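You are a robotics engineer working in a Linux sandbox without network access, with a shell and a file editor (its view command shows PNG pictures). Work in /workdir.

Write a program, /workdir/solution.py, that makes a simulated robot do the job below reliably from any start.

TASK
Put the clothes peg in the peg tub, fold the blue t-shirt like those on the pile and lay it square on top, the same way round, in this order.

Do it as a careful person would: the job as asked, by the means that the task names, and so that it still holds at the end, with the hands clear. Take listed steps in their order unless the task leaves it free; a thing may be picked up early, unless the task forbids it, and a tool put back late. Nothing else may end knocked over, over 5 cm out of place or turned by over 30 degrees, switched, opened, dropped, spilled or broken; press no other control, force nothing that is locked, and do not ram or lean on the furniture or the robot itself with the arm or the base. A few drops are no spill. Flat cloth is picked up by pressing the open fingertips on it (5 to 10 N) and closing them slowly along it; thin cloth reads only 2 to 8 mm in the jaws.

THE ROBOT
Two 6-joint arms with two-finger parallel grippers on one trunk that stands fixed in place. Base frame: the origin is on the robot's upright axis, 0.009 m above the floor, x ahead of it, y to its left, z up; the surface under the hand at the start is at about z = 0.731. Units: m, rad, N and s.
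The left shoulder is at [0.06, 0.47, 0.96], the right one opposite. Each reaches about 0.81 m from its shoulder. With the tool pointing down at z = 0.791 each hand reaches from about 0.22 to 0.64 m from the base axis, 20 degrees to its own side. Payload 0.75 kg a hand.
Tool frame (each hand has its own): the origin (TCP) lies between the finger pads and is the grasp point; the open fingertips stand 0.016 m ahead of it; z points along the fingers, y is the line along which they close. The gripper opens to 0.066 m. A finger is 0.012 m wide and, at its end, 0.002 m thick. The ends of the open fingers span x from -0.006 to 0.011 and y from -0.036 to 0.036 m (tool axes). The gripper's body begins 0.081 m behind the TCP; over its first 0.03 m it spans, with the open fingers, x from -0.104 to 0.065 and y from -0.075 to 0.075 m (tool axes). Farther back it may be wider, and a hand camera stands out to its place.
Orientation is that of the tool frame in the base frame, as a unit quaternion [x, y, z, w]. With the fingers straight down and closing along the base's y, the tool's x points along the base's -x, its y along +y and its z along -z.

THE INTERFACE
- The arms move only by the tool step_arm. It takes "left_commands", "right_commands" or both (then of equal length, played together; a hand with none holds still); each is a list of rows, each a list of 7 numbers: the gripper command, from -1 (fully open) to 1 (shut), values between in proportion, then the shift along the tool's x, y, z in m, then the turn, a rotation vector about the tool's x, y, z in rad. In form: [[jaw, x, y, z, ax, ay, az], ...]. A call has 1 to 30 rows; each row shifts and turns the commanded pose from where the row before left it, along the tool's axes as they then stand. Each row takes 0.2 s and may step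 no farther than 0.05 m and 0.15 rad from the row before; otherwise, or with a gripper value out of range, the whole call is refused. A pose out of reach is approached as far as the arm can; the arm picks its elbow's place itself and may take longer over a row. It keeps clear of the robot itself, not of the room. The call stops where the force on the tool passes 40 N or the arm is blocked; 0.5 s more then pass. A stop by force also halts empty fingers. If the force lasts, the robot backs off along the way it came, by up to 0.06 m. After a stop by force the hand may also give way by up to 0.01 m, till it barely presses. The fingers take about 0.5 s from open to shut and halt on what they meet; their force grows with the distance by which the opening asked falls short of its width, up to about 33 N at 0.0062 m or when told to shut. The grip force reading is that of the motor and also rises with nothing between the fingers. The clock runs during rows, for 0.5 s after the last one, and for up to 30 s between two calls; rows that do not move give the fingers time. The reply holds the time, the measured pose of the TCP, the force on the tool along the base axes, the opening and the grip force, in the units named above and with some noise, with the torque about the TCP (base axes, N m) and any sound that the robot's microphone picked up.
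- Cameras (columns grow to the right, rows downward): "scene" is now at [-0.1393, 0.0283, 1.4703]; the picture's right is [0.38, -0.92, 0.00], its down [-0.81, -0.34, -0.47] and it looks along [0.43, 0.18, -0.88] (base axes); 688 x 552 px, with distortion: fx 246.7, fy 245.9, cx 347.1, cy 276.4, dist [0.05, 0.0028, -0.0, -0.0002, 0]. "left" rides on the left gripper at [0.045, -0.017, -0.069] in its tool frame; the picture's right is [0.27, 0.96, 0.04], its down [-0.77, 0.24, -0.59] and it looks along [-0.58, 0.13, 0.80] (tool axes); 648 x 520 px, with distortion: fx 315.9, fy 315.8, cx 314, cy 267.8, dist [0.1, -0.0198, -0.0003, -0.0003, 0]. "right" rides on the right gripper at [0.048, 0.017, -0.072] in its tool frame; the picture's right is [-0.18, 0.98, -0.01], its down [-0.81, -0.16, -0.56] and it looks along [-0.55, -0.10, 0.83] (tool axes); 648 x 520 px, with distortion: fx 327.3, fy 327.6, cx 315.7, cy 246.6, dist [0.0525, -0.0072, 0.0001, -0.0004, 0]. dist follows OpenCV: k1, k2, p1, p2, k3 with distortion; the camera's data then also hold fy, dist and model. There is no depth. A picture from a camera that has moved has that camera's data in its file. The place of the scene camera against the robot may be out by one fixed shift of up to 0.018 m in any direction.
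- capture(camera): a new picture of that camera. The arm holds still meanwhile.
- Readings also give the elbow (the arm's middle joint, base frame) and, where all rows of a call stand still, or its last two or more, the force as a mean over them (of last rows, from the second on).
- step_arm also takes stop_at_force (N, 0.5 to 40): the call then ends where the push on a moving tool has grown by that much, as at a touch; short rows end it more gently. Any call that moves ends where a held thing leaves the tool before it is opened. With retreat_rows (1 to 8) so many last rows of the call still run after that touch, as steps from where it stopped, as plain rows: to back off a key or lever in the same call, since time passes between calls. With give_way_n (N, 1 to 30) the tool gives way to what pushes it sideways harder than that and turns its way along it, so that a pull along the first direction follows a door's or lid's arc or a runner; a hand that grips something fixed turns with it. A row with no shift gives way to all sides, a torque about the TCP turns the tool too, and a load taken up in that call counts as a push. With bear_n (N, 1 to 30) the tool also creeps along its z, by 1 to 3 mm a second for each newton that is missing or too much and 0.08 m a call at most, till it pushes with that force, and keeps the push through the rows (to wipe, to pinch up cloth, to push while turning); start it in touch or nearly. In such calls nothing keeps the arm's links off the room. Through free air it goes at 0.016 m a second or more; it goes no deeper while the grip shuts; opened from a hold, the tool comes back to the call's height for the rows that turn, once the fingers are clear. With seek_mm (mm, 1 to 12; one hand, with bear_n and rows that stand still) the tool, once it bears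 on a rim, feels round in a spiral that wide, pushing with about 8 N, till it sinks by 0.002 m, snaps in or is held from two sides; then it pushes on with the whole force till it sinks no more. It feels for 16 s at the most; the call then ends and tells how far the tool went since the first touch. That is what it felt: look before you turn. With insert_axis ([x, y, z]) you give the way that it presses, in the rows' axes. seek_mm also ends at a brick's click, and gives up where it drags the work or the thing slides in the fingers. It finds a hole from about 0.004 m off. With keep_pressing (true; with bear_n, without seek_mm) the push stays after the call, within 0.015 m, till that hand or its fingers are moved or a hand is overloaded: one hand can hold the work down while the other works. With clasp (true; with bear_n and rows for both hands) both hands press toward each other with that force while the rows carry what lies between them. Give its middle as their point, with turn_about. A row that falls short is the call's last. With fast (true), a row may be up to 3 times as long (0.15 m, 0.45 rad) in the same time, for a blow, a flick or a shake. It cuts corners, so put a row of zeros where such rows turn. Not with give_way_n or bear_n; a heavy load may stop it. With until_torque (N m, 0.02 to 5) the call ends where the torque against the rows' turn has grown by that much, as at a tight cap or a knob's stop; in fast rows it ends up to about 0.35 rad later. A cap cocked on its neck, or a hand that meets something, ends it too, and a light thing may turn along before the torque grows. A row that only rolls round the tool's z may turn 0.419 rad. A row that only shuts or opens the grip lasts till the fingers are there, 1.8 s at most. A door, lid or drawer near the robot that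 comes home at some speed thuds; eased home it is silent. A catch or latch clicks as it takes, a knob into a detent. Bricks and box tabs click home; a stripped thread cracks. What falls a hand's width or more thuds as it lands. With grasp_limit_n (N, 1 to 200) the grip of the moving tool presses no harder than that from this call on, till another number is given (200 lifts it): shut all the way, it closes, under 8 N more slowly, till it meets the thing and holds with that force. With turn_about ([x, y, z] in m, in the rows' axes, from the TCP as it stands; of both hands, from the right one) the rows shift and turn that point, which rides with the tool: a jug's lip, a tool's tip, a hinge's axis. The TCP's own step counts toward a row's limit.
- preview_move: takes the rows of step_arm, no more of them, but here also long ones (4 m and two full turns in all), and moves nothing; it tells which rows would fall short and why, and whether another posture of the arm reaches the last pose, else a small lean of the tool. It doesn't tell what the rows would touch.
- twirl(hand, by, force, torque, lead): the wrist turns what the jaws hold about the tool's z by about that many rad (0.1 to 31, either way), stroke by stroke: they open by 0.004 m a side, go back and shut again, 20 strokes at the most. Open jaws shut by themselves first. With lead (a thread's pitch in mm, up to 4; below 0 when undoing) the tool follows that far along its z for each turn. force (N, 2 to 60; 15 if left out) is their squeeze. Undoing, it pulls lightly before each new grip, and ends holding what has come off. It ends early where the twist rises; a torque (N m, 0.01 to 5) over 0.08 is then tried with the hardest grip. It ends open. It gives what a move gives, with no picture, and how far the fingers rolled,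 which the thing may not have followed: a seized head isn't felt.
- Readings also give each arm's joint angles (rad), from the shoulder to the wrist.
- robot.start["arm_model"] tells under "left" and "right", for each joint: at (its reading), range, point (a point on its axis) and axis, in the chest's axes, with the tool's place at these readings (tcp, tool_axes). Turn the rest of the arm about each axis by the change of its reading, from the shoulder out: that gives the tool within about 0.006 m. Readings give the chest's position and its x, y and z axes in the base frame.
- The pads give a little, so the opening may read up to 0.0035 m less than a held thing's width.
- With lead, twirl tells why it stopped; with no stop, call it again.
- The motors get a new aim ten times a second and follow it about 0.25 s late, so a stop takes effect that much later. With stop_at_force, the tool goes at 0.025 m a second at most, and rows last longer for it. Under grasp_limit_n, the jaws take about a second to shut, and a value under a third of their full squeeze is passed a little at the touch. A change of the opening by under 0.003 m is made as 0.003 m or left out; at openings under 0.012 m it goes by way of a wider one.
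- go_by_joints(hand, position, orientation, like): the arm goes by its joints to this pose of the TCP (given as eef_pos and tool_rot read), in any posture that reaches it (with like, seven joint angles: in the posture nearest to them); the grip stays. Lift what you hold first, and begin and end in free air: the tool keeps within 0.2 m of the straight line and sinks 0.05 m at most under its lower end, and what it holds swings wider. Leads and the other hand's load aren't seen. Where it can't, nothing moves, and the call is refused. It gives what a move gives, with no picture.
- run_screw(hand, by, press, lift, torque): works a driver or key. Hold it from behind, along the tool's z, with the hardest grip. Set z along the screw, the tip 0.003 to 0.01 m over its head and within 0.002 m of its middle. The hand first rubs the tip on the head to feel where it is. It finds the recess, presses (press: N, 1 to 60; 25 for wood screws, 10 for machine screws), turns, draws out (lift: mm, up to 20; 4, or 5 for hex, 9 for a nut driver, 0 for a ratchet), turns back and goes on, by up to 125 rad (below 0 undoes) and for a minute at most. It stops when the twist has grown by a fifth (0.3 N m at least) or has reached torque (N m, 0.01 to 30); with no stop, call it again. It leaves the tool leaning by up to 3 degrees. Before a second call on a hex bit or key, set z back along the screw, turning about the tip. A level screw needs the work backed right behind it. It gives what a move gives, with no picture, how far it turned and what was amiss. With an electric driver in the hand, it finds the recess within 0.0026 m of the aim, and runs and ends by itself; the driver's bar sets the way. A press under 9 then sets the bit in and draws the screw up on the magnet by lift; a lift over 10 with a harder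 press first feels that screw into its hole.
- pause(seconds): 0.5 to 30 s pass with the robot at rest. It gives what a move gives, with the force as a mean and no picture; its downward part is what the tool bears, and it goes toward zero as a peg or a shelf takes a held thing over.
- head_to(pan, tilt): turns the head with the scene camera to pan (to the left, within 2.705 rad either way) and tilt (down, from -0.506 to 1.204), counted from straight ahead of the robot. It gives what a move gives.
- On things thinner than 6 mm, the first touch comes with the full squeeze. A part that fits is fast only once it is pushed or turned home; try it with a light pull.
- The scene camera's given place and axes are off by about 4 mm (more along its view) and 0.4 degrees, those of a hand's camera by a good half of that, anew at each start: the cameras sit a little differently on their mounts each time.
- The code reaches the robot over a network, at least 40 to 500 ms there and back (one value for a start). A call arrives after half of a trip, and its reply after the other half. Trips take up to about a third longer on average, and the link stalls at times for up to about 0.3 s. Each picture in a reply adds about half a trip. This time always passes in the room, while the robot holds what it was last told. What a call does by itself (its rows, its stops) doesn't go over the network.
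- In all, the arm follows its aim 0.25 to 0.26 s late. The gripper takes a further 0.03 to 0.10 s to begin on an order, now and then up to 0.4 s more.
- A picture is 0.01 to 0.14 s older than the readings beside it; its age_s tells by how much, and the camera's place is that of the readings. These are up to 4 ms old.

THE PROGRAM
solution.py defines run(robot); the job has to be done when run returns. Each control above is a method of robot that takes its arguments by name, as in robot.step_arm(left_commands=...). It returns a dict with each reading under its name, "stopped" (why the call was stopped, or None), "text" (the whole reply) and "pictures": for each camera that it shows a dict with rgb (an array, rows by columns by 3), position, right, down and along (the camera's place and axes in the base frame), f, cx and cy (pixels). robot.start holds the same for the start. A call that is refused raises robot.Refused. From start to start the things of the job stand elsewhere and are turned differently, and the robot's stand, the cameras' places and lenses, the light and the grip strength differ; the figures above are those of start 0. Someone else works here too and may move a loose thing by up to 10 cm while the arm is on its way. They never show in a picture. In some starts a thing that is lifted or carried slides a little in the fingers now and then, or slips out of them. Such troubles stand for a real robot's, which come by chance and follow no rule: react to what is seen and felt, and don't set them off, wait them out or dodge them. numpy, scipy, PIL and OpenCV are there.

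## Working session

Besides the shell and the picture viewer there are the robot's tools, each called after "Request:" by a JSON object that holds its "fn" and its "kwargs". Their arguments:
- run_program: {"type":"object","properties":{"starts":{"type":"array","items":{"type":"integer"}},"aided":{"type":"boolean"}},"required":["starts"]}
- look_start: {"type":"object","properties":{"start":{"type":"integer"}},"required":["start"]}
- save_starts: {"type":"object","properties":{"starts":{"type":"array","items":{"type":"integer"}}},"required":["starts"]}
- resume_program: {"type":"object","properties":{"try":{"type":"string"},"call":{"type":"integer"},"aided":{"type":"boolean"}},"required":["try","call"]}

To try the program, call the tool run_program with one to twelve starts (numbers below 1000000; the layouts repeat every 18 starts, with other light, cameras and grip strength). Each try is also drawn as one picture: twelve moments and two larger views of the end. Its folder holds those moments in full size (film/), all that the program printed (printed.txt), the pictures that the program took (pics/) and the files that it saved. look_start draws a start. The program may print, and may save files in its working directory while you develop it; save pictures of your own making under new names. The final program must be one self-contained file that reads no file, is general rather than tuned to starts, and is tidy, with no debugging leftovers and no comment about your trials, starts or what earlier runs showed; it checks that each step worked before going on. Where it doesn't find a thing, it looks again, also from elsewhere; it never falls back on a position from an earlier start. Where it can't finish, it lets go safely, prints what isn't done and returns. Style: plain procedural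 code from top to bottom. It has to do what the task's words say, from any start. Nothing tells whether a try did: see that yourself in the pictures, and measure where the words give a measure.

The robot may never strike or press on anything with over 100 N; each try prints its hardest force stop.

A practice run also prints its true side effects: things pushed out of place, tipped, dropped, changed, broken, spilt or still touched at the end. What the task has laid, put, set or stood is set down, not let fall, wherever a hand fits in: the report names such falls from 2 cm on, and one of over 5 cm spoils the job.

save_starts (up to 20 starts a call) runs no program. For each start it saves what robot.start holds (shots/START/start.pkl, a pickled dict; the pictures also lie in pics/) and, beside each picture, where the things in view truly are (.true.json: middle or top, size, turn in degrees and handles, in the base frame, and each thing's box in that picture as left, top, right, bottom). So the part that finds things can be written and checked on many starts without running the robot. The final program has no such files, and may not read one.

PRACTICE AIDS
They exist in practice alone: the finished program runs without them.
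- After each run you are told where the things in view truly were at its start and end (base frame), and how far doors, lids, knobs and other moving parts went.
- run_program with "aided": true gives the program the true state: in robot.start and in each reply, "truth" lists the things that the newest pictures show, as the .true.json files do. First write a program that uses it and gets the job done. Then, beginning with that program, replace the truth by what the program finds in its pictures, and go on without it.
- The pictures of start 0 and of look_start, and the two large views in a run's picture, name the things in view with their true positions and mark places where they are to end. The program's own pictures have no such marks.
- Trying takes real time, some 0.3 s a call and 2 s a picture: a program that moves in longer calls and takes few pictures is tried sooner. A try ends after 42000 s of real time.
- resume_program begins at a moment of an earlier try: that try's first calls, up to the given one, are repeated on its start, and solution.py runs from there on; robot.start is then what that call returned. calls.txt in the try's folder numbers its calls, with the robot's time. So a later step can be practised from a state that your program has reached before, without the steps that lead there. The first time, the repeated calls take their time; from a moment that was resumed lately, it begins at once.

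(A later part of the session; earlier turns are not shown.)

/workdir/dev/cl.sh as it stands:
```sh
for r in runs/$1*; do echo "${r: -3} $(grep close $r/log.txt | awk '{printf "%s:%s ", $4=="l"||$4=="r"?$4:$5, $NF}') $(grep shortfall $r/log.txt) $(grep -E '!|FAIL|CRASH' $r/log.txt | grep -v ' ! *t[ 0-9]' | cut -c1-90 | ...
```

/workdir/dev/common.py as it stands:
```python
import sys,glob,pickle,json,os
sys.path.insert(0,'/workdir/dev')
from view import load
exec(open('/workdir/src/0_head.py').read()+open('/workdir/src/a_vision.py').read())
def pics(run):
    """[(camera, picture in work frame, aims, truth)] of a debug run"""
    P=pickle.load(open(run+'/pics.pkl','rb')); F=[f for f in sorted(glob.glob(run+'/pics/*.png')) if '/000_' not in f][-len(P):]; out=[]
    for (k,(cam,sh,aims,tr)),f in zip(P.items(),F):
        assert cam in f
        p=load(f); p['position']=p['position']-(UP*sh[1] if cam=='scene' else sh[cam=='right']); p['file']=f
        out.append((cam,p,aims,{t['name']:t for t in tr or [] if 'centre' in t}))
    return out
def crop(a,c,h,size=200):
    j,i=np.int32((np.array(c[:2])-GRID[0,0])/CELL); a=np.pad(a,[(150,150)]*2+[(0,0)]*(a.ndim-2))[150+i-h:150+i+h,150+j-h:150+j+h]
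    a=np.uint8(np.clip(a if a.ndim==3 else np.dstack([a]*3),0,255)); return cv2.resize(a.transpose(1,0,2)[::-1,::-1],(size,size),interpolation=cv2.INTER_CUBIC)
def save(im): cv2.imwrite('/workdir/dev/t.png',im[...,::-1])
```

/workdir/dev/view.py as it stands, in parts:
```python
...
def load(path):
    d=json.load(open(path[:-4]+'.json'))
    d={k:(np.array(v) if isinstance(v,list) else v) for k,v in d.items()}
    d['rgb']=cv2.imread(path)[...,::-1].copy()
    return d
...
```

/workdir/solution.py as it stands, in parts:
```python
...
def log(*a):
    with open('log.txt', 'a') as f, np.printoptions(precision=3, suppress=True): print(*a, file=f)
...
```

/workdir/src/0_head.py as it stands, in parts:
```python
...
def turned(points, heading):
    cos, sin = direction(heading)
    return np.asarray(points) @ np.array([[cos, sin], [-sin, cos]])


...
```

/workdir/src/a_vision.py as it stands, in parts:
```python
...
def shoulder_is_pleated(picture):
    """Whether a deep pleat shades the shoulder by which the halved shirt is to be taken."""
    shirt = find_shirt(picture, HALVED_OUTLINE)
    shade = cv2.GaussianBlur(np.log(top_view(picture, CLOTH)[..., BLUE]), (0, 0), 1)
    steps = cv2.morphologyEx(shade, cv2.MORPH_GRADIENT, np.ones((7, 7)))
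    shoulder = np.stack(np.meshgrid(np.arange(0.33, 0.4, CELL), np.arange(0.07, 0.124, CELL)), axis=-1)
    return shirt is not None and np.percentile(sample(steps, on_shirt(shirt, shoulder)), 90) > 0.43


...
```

View /workdir/dev/t.png

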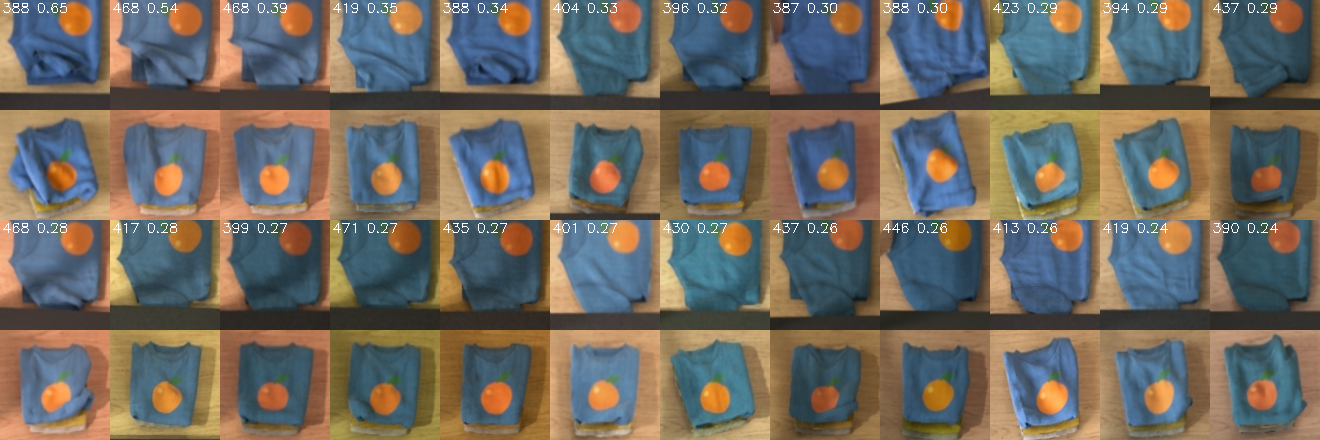

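```bash
cd /workdir && sed -i 's/shoulder)), 90) > 0.43/shoulder)), 90) > 0.33/' src/a_vision.py && grep -c '> 0.33$' src/a_vision.py; cat > dev/ts.py <<'EOF'
"""ts.py PREFIX : true packet against true pile"""
exec(open('/workdir/dev/common.py').read())
first=True; A=[]
for run in sorted(sum([glob.glob('/workdir/runs/'+a+'*') for a in sys.argv[1:]],[])):
    T={}
    for k,(cam,sh,aims,tr) in pickle.load(open(run+'/pics.pkl','rb')).items(): T.update({t['name']:t for t in tr or [] if 'centre' in t})
    t,p=T['blue t-shirt'],T['folded yellow t-shirt']
    if first and 'V' in os.environ: print(t,'\n',p); first=False
    f=lambda q: np.int32(np.round(1000*turned(np.array(q)[...,:2]-p['centre'][:2],-p['yaw']-90)))
    c=f(t['corners']); c=c[np.argsort(np.arctan2(c[:,1],c[:,0]))]
    print(run[-3:],'size',np.int32(1000*np.array(t['size'])),'mid',f(t['centre']),'neck',f(t['neck']),c.tolist(),round((t['yaw']-p['yaw']+45)%90-45)); A.append(np.r_[1000*np.array(t['size']),f(t['centre']),f(t['neck']),c.ravel()])
print(np.int32(np.round(np.mean(A,0))),'\n',np.int32(np.round(np.std(A,0))))
EOF
V=1 python3 dev/ts.py 066
```

```text
1
{'name': 'blue t-shirt', 'centre': [0.407, -0.085, 0.794], 'corners': [[0.317, -0.185, 0.8], [0.53, -0.15, 0.79], [0.488, 0.045, 0.786], [0.292, -0.029, 0.805]], 'top_z': 0.819, 'own_corners': [[0.492, -0.037, 0.784], [0.479, -0.092, 0.786], [0.431, -0.049, 0.783], [0.467, -0.116, 0.792]], 'lies_open': 0.3, 'neck': [0.522, -0.049, 0.784]} 
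 {'name': 'folded yellow t-shirt', 'centre': [0.417, -0.075, 0.772], 'size': [0.189, 0.229, 0.021], 'yaw': -72.0, 'tilt': 0, 'foot_top_z': [0.762, 0.782]}Traceback (most recent call last):
  File "/workdir/dev/ts.py", line 11, in <module>
    print(run[-3:],'size',np.int32(1000*np.array(t['size'])),'mid',f(t['centre']),'neck',f(t['neck']),c.tolist(),round((t['yaw']-p['yaw']+45)%90-45)); A.append(np.r_[1000*np.array(t['size']),f(t['centre']),f(t['neck']),c.ravel()])
                                                 ~^^^^^^^^
KeyError: 'size'
```

```bash
cd /workdir && python3 - <<'EOF'
s=open('dev/ts.py').read(); i=s.index("    print(run[-3:]"); j=s.index("\nprint(np")
s=s[:i]+"    print(run[-3:],'mid',f(t['centre']),'neck',f(t['neck']),c.tolist()); A.append(np.r_[f(t['centre']),f(t['neck']),c.ravel()])"+s[j:]
open('dev/ts.py','w').write(s)
EOF
python3 dev/ts.py 066; python3 dev/ts.py 037 038 | tail -2
```

```text
388 mid [-13  -6] neck [108  -8] [[-129, -74], [84, -106], [105, 92], [-105, 82]]
390 mid [-8  2] neck [112  26] [[-96, -78], [99, -102], [100, 106], [-121, 84]]
418 mid [-3 -3] neck [109   6] [[-90, -93], [104, -105], [98, 93], [-103, 85]]
428 mid [ 0 -5] neck [114   8] [[-99, -95], [111, -97], [104, 90], [-104, 79]]
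429 mid [ 1 -4] neck [121   4] [[-108, -80], [120, -107], [105, 97], [-103, 89]]
434 mid [-3  1] neck [117  -4] [[-114, -75], [107, -91], [109, 94], [-105, 87]]
437 mid [ 0 -3] neck [113  -1] [[-102, -69], [108, -100], [102, 91], [-108, 79]]
467 mid [3 0] neck [115   1] [[-105, -67], [108, -107], [111, 90], [-102, 89]]
468 mid [-10  11] neck [107  17] [[-113, -67], [93, -101], [86, 123], [-108, 98]]
472 mid [-16   0] neck [103  -4] [[-127, -77], [92, -104], [93, 93], [-109, 97]]
479 mid [ 9 -2] neck [117   0] [[-96, -77], [105, -115], [105, 96], [-93, 91]]
482 mid [ -3 -11] neck [112  -5] [[-116, -84], [101, -112], [100, 85], [-107, 75]]
[  -4   -2  112    3 -108  -78  103 -104  102   96 -106   86] 
 [ 7  5  5  9 12  9  9  6  7 10  6  7]
[  -8    0  108    4 -108  -78  105  -93   94   96 -111   84] 
 [ 7  5  6 10 17 11 11 15  9  8  9 12]
```

```bash
cd /workdir && cat > dev/x_force.py <<'EOF'
SIDE=False
STOP='laid'
def peek(arms): pass
real_pleated=shoulder_is_pleated
def shoulder_is_pleated(picture):
    DBG['n']=DBG.get('n',0)+1; r=real_pleated(picture); log('PLEAT',r); return r or DBG['n']==1
EOF
python3 dev/b.py dev/x_force.py; tail -2 solution.py
```

```text
def shoulder_is_pleated(picture):
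    DBG['n']=DBG.get('n',0)+1; r=real_pleated(picture); log('PLEAT',r); return r or DBG['n']==1
```

Request:
{"fn": "run_program", "kwargs": {"starts": [468,396,388,419,404,387,482,394], "aided": true}}

```text
start 468: the program ran to its end; ended at 300 s after 196 calls; force stops 0; side effects: tee pile was pushed out of place; picture: runs/067_start468/film.png
truly, at the start (base frame, m): clothes peg middle [0.473, -0.148, 0.739], turned -20.0 degrees; peg tub top [0.525, 0.372, 0.735], turned -113.0 degrees; blue t-shirt middle [0.422, 0.097, 0.734], its own corners (two of the hem, then the upper outer ends) [[0.66, -0.057, 0.733], [0.641, 0.274, 0.733], [0.289, 0.337, 0.733], [0.39, -0.059, 0.757]], the middle of its top edge [0.221, 0.079, 0.733], 100% lying open; peg tub middle [0.525, 0.372, 0.752], turned -113.0 degrees; vinegar bottle middle [0.403, 0.491, 0.787], turned -99.0 degrees; oil bottle middle [0.29, 0.473, 0.787], turned -74.0 degrees; folded yellow t-shirt middle [0.413, -0.313, 0.762], turned -79.0 degrees; folded white t-shirt middle [0.412, -0.306, 0.741], turned -82.0 degrees; shaker cap middle [0.227, 0.518, 0.741], turned -61.0 degrees; red cap middle [0.48, 0.6, 0.742], turned -106.0 degrees; cruet stand middle [0.343, 0.656, 0.806], turned -89.0 degrees
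truly, at the end (base frame, m): clothes peg middle [0.522, 0.374, 0.744], turned 159.0 degrees; peg tub top [0.525, 0.372, 0.735], turned -113.0 degrees; blue t-shirt middle [0.378, -0.094, 0.786], its own corners (two of the hem, then the upper outer ends) [[0.474, -0.049, 0.774], [0.456, -0.102, 0.776], [0.434, -0.05, 0.777], [0.399, -0.121, 0.782]], the middle of its top edge [0.492, -0.095, 0.774], 29% lying open; peg tub middle [0.525, 0.372, 0.752], turned -113.0 degrees; cruet leaflet middle [0.678, 0.754, 0.86], turned -85.0 degrees

start 396: the program ran to its end; ended at 289 s after 189 calls; force stops 0; side effects: tee pile was pushed out of place; picture: runs/067_start396/film.png
truly, at the start (base frame, m): clothes peg middle [0.473, -0.148, 0.739], turned -20.0 degrees; peg tub top [0.525, 0.372, 0.735], turned -113.0 degrees; blue t-shirt middle [0.422, 0.097, 0.734], its own corners (two of the hem, then the upper outer ends) [[0.66, -0.057, 0.733], [0.641, 0.274, 0.733], [0.289, 0.337, 0.733], [0.39, -0.059, 0.757]], the middle of its top edge [0.221, 0.079, 0.733], 100% lying open; peg tub middle [0.525, 0.372, 0.752], turned -113.0 degrees; vinegar bottle middle [0.403, 0.491, 0.787], turned -99.0 degrees; oil bottle middle [0.29, 0.473, 0.787], turned -74.0 degrees; shaker cap middle [0.227, 0.518, 0.741], turned -61.0 degrees; folded yellow t-shirt middle [0.413, -0.313, 0.762], turned -79.0 degrees; folded white t-shirt middle [0.412, -0.306, 0.741], turned -82.0 degrees; red cap middle [0.48, 0.6, 0.742], turned -106.0 degrees
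truly, at the end (base frame, m): clothes peg middle [0.526, 0.376, 0.744], turned 157.0 degrees; peg tub top [0.525, 0.372, 0.735], turned -113.0 degrees; blue t-shirt middle [0.392, -0.089, 0.786], its own corners (two of the hem, then the upper outer ends) [[0.484, -0.051, 0.774], [0.479, -0.112, 0.775], [0.458, -0.061, 0.777], [0.395, -0.106, 0.793]], the middle of its top edge [0.506, -0.088, 0.773], 30% lying open; peg tub middle [0.525, 0.372, 0.752], turned -113.0 degrees; cruet leaflet middle [0.678, 0.754, 0.86], turned -85.0 degrees

start 388: the program ran to its end; ended at 353 s after 244 calls; force stops 0; side effects: tee pile was pushed out of place; picture: runs/067_start388/film.png
truly, at the start (base frame, m): clothes peg middle [0.481, -0.145, 0.749], turned -36.0 degrees; peg tub top [0.57, 0.334, 0.745], turned -81.0 degrees; blue t-shirt middle [0.435, 0.069, 0.744], its own corners (two of the hem, then the upper outer ends) [[0.66, -0.109, 0.743], [0.671, 0.224, 0.743], [0.327, 0.32, 0.743], [0.313, -0.063, 0.762]], the middle of its top edge [0.233, 0.069, 0.743], 100% lying open; oil bottle middle [0.34, 0.419, 0.797], turned -100.0 degrees; folded yellow t-shirt middle [0.45, -0.346, 0.772], turned -89.0 degrees; folded white t-shirt middle [0.448, -0.342, 0.751], turned -92.0 degrees; shaker cap middle [0.254, 0.444, 0.751], turned -135.0 degrees; peg tub middle [0.57, 0.334, 0.761], turned -81.0 degrees; vinegar bottle middle [0.465, 0.495, 0.797], turned -93.0 degrees
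truly, at the end (base frame, m): clothes peg middle [0.564, 0.328, 0.753], turned -165.0 degrees; peg tub top [0.57, 0.334, 0.745], turned -81.0 degrees; blue t-shirt middle [0.408, -0.08, 0.795], its own corners (two of the hem, then the upper outer ends) [[0.472, -0.031, 0.788], [0.477, -0.077, 0.788], [0.438, -0.032, 0.783], [0.472, -0.089, 0.792]], the middle of its top edge [0.536, -0.065, 0.784], 30% lying open; vinegar bottle middle [0.465, 0.495, 0.797], turned -93.0 degrees; red cap middle [0.541, 0.61, 0.752], turned -121.0 degrees; peg tub middle [0.57, 0.334, 0.761], turned -81.0 degrees

start 419: the program ran to its end; ended at 347 s after 227 calls; force stops 0; side effects: tee pile was pushed out of place; picture: runs/067_start419/film.png
truly, at the start (base frame, m): clothes peg middle [0.441, -0.191, 0.742], turned -42.0 degrees; peg tub top [0.654, 0.258, 0.737], turned -93.0 degrees; blue t-shirt middle [0.434, 0.04, 0.737], its own corners (two of the hem, then the upper outer ends) [[0.646, -0.152, 0.735], [0.675, 0.18, 0.736], [0.337, 0.294, 0.736], [0.269, -0.148, 0.735]], the middle of its top edge [0.285, 0.085, 0.745], 95% lying open; oil bottle middle [0.375, 0.422, 0.786], turned -102.0 degrees; vinegar bottle middle [0.472, 0.387, 0.786], turned -61.0 degrees; shaker cap middle [0.262, 0.411, 0.743], turned -105.0 degrees; folded yellow t-shirt middle [0.377, -0.36, 0.765], turned -99.0 degrees; folded white t-shirt middle [0.375, -0.361, 0.744], turned -101.0 degrees; peg tub middle [0.654, 0.258, 0.752], turned -93.0 degrees; shaker cap middle [0.267, 0.51, 0.743], turned -81.0 degrees
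truly, at the end (base frame, m): clothes peg middle [0.655, 0.262, 0.746], turned -180.0 degrees; peg tub top [0.655, 0.258, 0.737], turned -93.0 degrees; blue t-shirt middle [0.382, -0.094, 0.788], its own corners (two of the hem, then the upper outer ends) [[0.472, -0.085, 0.777], [0.462, -0.116, 0.777], [0.407, -0.062, 0.776], [0.414, -0.142, 0.791]], the middle of its top edge [0.494, -0.083, 0.777], 27% lying open

start 404: the program ran to its end; ended at 299 s after 191 calls; force stops 0; side effects: tee pile was pushed out of place; picture: runs/067_start404/film.png
truly, at the start (base frame, m): clothes peg middle [0.557, -0.214, 0.743], turned 4.0 degrees; peg tub top [0.546, 0.357, 0.74], turned -119.0 degrees; blue t-shirt middle [0.423, 0.035, 0.739], its own corners (two of the hem, then the upper outer ends) [[0.647, -0.137, 0.737], [0.655, 0.195, 0.737], [0.308, 0.286, 0.738], [0.38, -0.118, 0.762]], the middle of its top edge [0.223, 0.033, 0.737], 98% lying open; oil bottle middle [0.353, 0.422, 0.786], turned -133.0 degrees; vinegar bottle middle [0.444, 0.428, 0.786], turned -67.0 degrees; peg tub middle [0.546, 0.357, 0.756], turned -119.0 degrees; folded yellow t-shirt middle [0.329, -0.361, 0.767], turned -86.0 degrees; shaker cap middle [0.234, 0.447, 0.744], turned -44.0 degrees; folded white t-shirt middle [0.33, -0.355, 0.745], turned -89.0 degrees; red cap middle [0.491, 0.47, 0.746], turned -111.0 degrees; shaker cap middle [0.244, 0.534, 0.744], turned -78.0 degrees
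truly, at the end (base frame, m): clothes peg middle [0.548, 0.358, 0.747], turned 152.0 degrees; peg tub top [0.546, 0.357, 0.74], turned -119.0 degrees; blue t-shirt middle [0.335, -0.115, 0.791], its own corners (two of the hem, then the upper outer ends) [[0.424, -0.114, 0.779], [0.415, -0.152, 0.788], [0.375, -0.093, 0.778], [0.358, -0.155, 0.791]], the middle of its top edge [0.446, -0.134, 0.779], 27% lying open; red cap middle [0.491, 0.47, 0.746], turned -111.0 degrees; peg tub middle [0.546, 0.357, 0.756], turned -119.0 degrees; cruet leaflet middle [0.747, 0.667, 0.865], turned -92.0 degrees

start 387: the program ran to its end; ended at 309 s after 193 calls; force stops 0; side effects: tee pile was pushed out of place; picture: runs/067_start387/film.png
truly, at the start (base frame, m): clothes peg middle [0.447, -0.157, 0.743], turned 21.0 degrees; peg tub top [0.397, 0.354, 0.738], turned -85.0 degrees; blue t-shirt middle [0.411, 0.063, 0.737], its own corners (two of the hem, then the upper outer ends) [[0.641, -0.106, 0.736], [0.636, 0.227, 0.737], [0.288, 0.306, 0.736], [0.382, -0.036, 0.765]], the middle of its top edge [0.207, 0.051, 0.736], 96% lying open; peg tub middle [0.397, 0.354, 0.755], turned -85.0 degrees; folded yellow t-shirt middle [0.429, -0.324, 0.766], turned -92.0 degrees; oil bottle middle [0.346, 0.473, 0.786], turned -85.0 degrees; vinegar bottle middle [0.437, 0.467, 0.786], turned -110.0 degrees; folded white t-shirt middle [0.427, -0.324, 0.744], turned -94.0 degrees
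truly, at the end (base frame, m): clothes peg middle [0.396, 0.353, 0.747], turned -175.0 degrees; peg tub top [0.398, 0.353, 0.738], turned -85.0 degrees; blue t-shirt middle [0.424, -0.071, 0.791], its own corners (two of the hem, then the upper outer ends) [[0.512, -0.024, 0.778], [0.49, -0.064, 0.778], [0.472, -0.05, 0.777], [0.454, -0.111, 0.803]], the middle of its top edge [0.538, -0.034, 0.778], 30% lying open; oil bottle middle [0.346, 0.473, 0.786], turned -85.0 degrees; vinegar bottle middle [0.437, 0.467, 0.786], turned -110.0 degrees; peg tub middle [0.398, 0.353, 0.755], turned -85.0 degrees; cruet leaflet middle [0.699, 0.704, 0.869], turned -88.0 degrees

start 482: the program ran to its end; ended at 298 s after 207 calls; force stops 0; side effects: tee pile was pushed out of place; picture: runs/067_start482/film.png
truly, at the start (base frame, m): clothes peg middle [0.481, -0.272, 0.752], turned -9.0 degrees; peg tub top [0.555, 0.27, 0.747], turned -105.0 degrees; blue t-shirt middle [0.423, -0.048, 0.747], its own corners (two of the hem, then the upper outer ends) [[0.635, -0.234, 0.745], [0.67, 0.098, 0.745], [0.299, 0.167, 0.745], [0.28, -0.279, 0.746]], the middle of its top edge [0.228, -0.018, 0.745], 98% lying open; folded yellow t-shirt middle [0.315, -0.41, 0.775], turned -106.0 degrees; folded white t-shirt middle [0.313, -0.411, 0.753], turned -108.0 degrees; oil bottle middle [0.366, 0.331, 0.798], turned -41.0 degrees; shaker cap middle [0.289, 0.361, 0.753], turned -102.0 degrees
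truly, at the end (base frame, m): clothes peg middle [0.56, 0.271, 0.756], turned 173.0 degrees; peg tub top [0.556, 0.27, 0.747], turned -105.0 degrees; blue t-shirt middle [0.386, -0.102, 0.798], its own corners (two of the hem, then the upper outer ends) [[0.481, -0.073, 0.786], [0.473, -0.116, 0.786], [0.408, -0.086, 0.788], [0.41, -0.142, 0.804]], the middle of its top edge [0.5, -0.106, 0.783], 28% lying open; vinegar bottle middle [0.528, 0.374, 0.798], turned -111.0 degrees; red cap middle [0.576, 0.422, 0.754], turned -44.0 degrees; peg tub middle [0.556, 0.27, 0.763], turned -105.0 degrees

start 394: the program ran to its end; ended at 340 s after 222 calls; force stops 0; side effects: tee pile was pushed out of place; picture: runs/067_start394/film.png
truly, at the start (base frame, m): clothes peg middle [0.557, -0.142, 0.741], turned 7.0 degrees; peg tub top [0.534, 0.378, 0.737], turned -54.0 degrees; blue t-shirt middle [0.433, 0.049, 0.735], its own corners (two of the hem, then the upper outer ends) [[0.668, -0.113, 0.735], [0.541, 0.128, 0.751], [0.319, 0.301, 0.735], [0.321, -0.203, 0.736]], the middle of its top edge [0.233, 0.049, 0.735], 100% lying open; oil bottle middle [0.33, 0.399, 0.785], turned -108.0 degrees; peg tub middle [0.534, 0.378, 0.754], turned -54.0 degrees; vinegar bottle middle [0.465, 0.475, 0.785], turned -64.0 degrees; shaker cap middle [0.258, 0.444, 0.742], turned -117.0 degrees; folded yellow t-shirt middle [0.451, -0.335, 0.764], turned -85.0 degrees; folded white t-shirt middle [0.451, -0.329, 0.743], turned -88.0 degrees; shaker cap middle [0.227, 0.545, 0.742], turned -36.0 degrees
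truly, at the end (base frame, m): clothes peg middle [0.531, 0.379, 0.746], turned -147.0 degrees; peg tub top [0.534, 0.378, 0.737], turned -54.0 degrees; vinegar bottle middle [0.465, 0.475, 0.785], turned -64.0 degrees; cruet stand middle [0.379, 0.61, 0.803], turned -75.0 degrees; red cap middle [0.532, 0.517, 0.743], turned -55.0 degrees; peg tub middle [0.534, 0.378, 0.754], turned -54.0 degrees
```

```bash
cd /workdir && C=8 S=165 python3 dev/m.py 067; cp dev/t.png dev/t1.png; bash dev/cl.sh 067; for r in runs/067*; do echo ${r: -3} $(grep PLEAT $r/log.txt); done; S=165 python3 dev/hv2.py '067*';  python3 -c "
import cv2,numpy as np
a=cv2.imread('/workdir/dev/t.png')[165:-165]
cv2.imwrite('/workdir/dev/t.png',np.vstack([a,cv2.imread('/workdir/dev/t1.png')]))"
```

```text
387 R [ -77  -90 -101] L [102 101  98] N [-109 -110 -106] F [109 110 112] pr [-28  12] fill 91 top 48 neck [107, 14] 
388 R [ -80  -92 -103] L [94 93 94] N [-126 -116 -106] F [106 109 115] pr [-33  -9] fill 87 top 32 neck [117, -27] 
394 R [-83 -92 -96] L [96 97 95] N [-120 -120 -109] F [112 110 105] pr [-36  -4] fill 90 top 35 neck [109, -6] 
396 R [ -80  -90 -101] L [105 103 100] N [-104 -102  -98] F [108  98 108] pr [-30   1] fill 92 top 38 neck [111, 2] 
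404 R [-71 -81 -84] L [99 98 98] N [-103 -106 -102] F [110  97 106] pr [-38  11] fill 92 top 37 neck [109, 3] 
419 R [-86 -93 -92] L [94 95 91] N [-109 -111 -105] F [108 110 113] pr [-38   9] fill 93 top 38 neck [109, 0] 
468 R [ -82  -94 -101] L [99 99 94] N [-122 -116 -112] F [101 102 102] pr [-33  -8] fill 94 top 38 neck [99, -2] 
482 R [ -88 -100 -101] L [80 86 90] N [-104 -104 -102] F [123 121 115] pr [-18 -11] fill 93 top 32 neck [117, -5] 
mean [ -81  -92  -97   96   97   95 -112 -111 -105  110  107  110  -32    0
   91   37] 
sd   [5 5 6 7 5 3 9 6 4 6 7 5 6 9 2 5]
387 l:6.6 r:4.9 l:3.7 r:3.9 l:6.5 r:7.7  shortfall 8     ! drawn in right [0.258 0.287 0.29  0.    0.    0.   ]|    ! drawn in right [0.258 0.287 0.29  0.    0.    0.   ]|    ! drawn in right [0.258 0.287 0.29  0.    0.    0.   ]|
388 l:3.2 r:5.6 l:3.7 r:3.7 l:6.0 r:3.6 l:7.7 r:6.8  shortfall -2 
394 l:4.0 r:4.0 l:4.0 r:4.2 l:7.5 r:7.3  shortfall 0 
396 l:3.6 r:5.0 l:3.9 r:4.2 l:6.7 r:7.6  shortfall 3 
404 l:3.3 r:3.6 l:3.6 r:3.0 l:6.9 r:7.2  shortfall 4 
419 l:3.4 r:3.4 l:3.6 r:3.8 l:7.4 r:6.8  shortfall 2 
468 l:8.6 r:3.7 l:3.7 r:3.5 l:7.7 r:7.2  shortfall 11 
482 l:3.6 r:2.6 l:3.0 r:3.2 l:7.2 r:4.6  shortfall -7 
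387 PLEAT False PLEAT False
388 PLEAT False PLEAT True
394 PLEAT False PLEAT False
396 PLEAT False PLEAT False
404 PLEAT False PLEAT False
419 PLEAT False PLEAT False
468 PLEAT False PLEAT False
482 PLEAT False PLEAT False
```

View /workdir/dev/t.png

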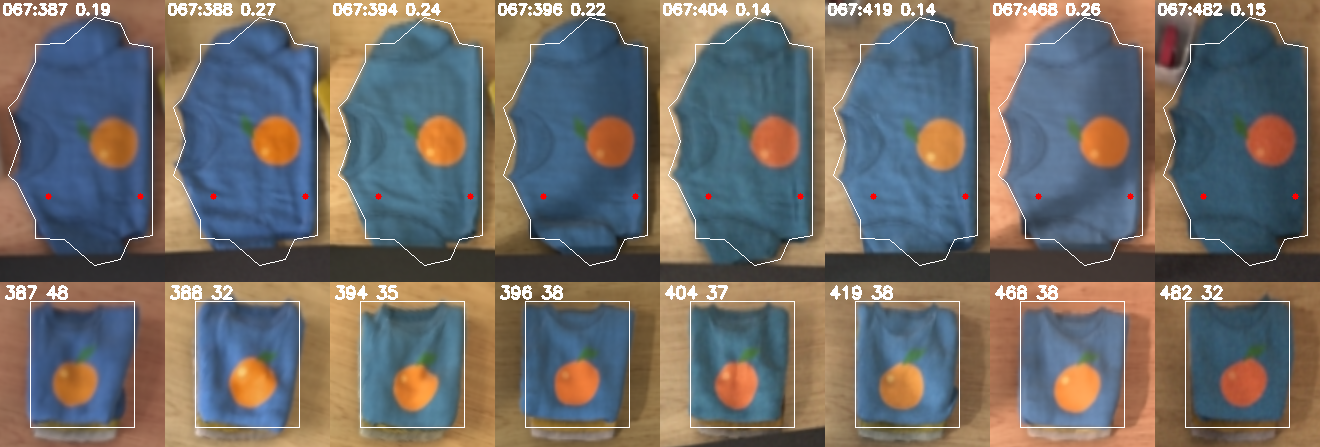

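```bash
cd /workdir && python3 dev/b.py final && cp solution.py final_068.py && rm -rf src_068 && cp -r src src_068 && grep -cE "DBG|truth|open\(" solution.py; sed -n '/^def make_fold/,$p' solution.py
```

```text
unused [] long [] lines 1014
0
def make_fold(arms, outline, heading, fold, *target):
    """Makes a fold in the shirt, which has to lie with this outline and about this heading; again if it fails."""
    def finder(picture):
        shirt = find_shirt(picture, outline)
        return shirt if shirt and shirt["match"] > 0.3 and abs(shirt["heading"] - heading) < 40 else None

    for last_try in (False, False, True):
        shirt = seek(arms, "smoothly lying t-shirt", finder)
        try:
            fold(arms, shirt, *target)
            return
        except RuntimeError:
            if last_try:
                raise
        set_down(arms)


def pat_down(arm, pile):
    """Flattens the thick near fold of the laid shirt with the open fingertips."""
    for spot in on_pile(pile, PAT_SPOTS):
        aim = pose(spot, PAT_HEIGHT, pile["heading"])
        move([arm], raised(aim, 0.08), opening=0.045)
        descend(arm, aim)
        rise([arm], 0.08)
    park([arm])


def packet_misfit(packet, pile):
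    """By how much the folded shirt's worst edge misses the pile's."""
    edges = np.percentile(turned(GRID[packet] - pile["middle"], -pile["heading"]), [0.3, 99.7], axis=0)
    return np.abs(np.abs(edges) - PILE_SIZE / 2).max()


def fold_shirt_onto_pile(arms):
    """Only the right hand reaches the pile's place, so the pile is slid between the hands for the last fold."""
    pile = seek(arms, "pile", find_pile)
    spot, home = work_spot(arms[0], pile), home_spot(arms[1], pile)
    edge = np.array([0.4, on_pile(spot, ROOM_BESIDE_PILE)[:, 1].max()])
    make_fold(arms, SHIRT_OUTLINE, 180, fold_in_half, HALF_FOLD, edge)
    for _ in range(2):
        if not shoulder_is_pleated(look(arms)):
            break
        make_fold(arms, HALVED_OUTLINE, 90, fold_in_half, HALVED_EDGE, edge)
    try:
        pile = slide_pile(arms, find_pile, spot)
        make_fold(arms, HALVED_OUTLINE, 90, fold_sides_onto_pile, pile)
    except RuntimeError:
        set_down(arms)
        slide_pile(arms, find_pile, home)
        raise
    pat_down(arms[1], pile)
    packet = seek(arms, "folded t-shirt", find_packet)
    slide_pile(arms, lambda picture: find_covered_pile(picture, pile, packet), home)
    if packet_misfit(packet, pile) > 0.025:
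        raise RuntimeError("the folded t-shirt does not lie square on the pile")


def run(robot):
    arms = [new_arm(robot, "left"), new_arm(robot, "right")]
    to_do = ["putting the peg in the tub", "folding the t-shirt neatly onto the pile"]
    try:
        robot.head_to(**HEAD_POSE)
        park(arms)
        for arm in arms[::-1]:
            calibrate(arm, arms)
            park([arm])
        put_peg_in_tub(arms)
        to_do.pop(0)
        fold_shirt_onto_pile(arms)
    except (RuntimeError, robot.Refused) as trouble:
        print(f"Not done: {' and '.join(to_do)} ({trouble}).")
        with contextlib.suppress(RuntimeError, robot.Refused):
            set_down(arms)
```

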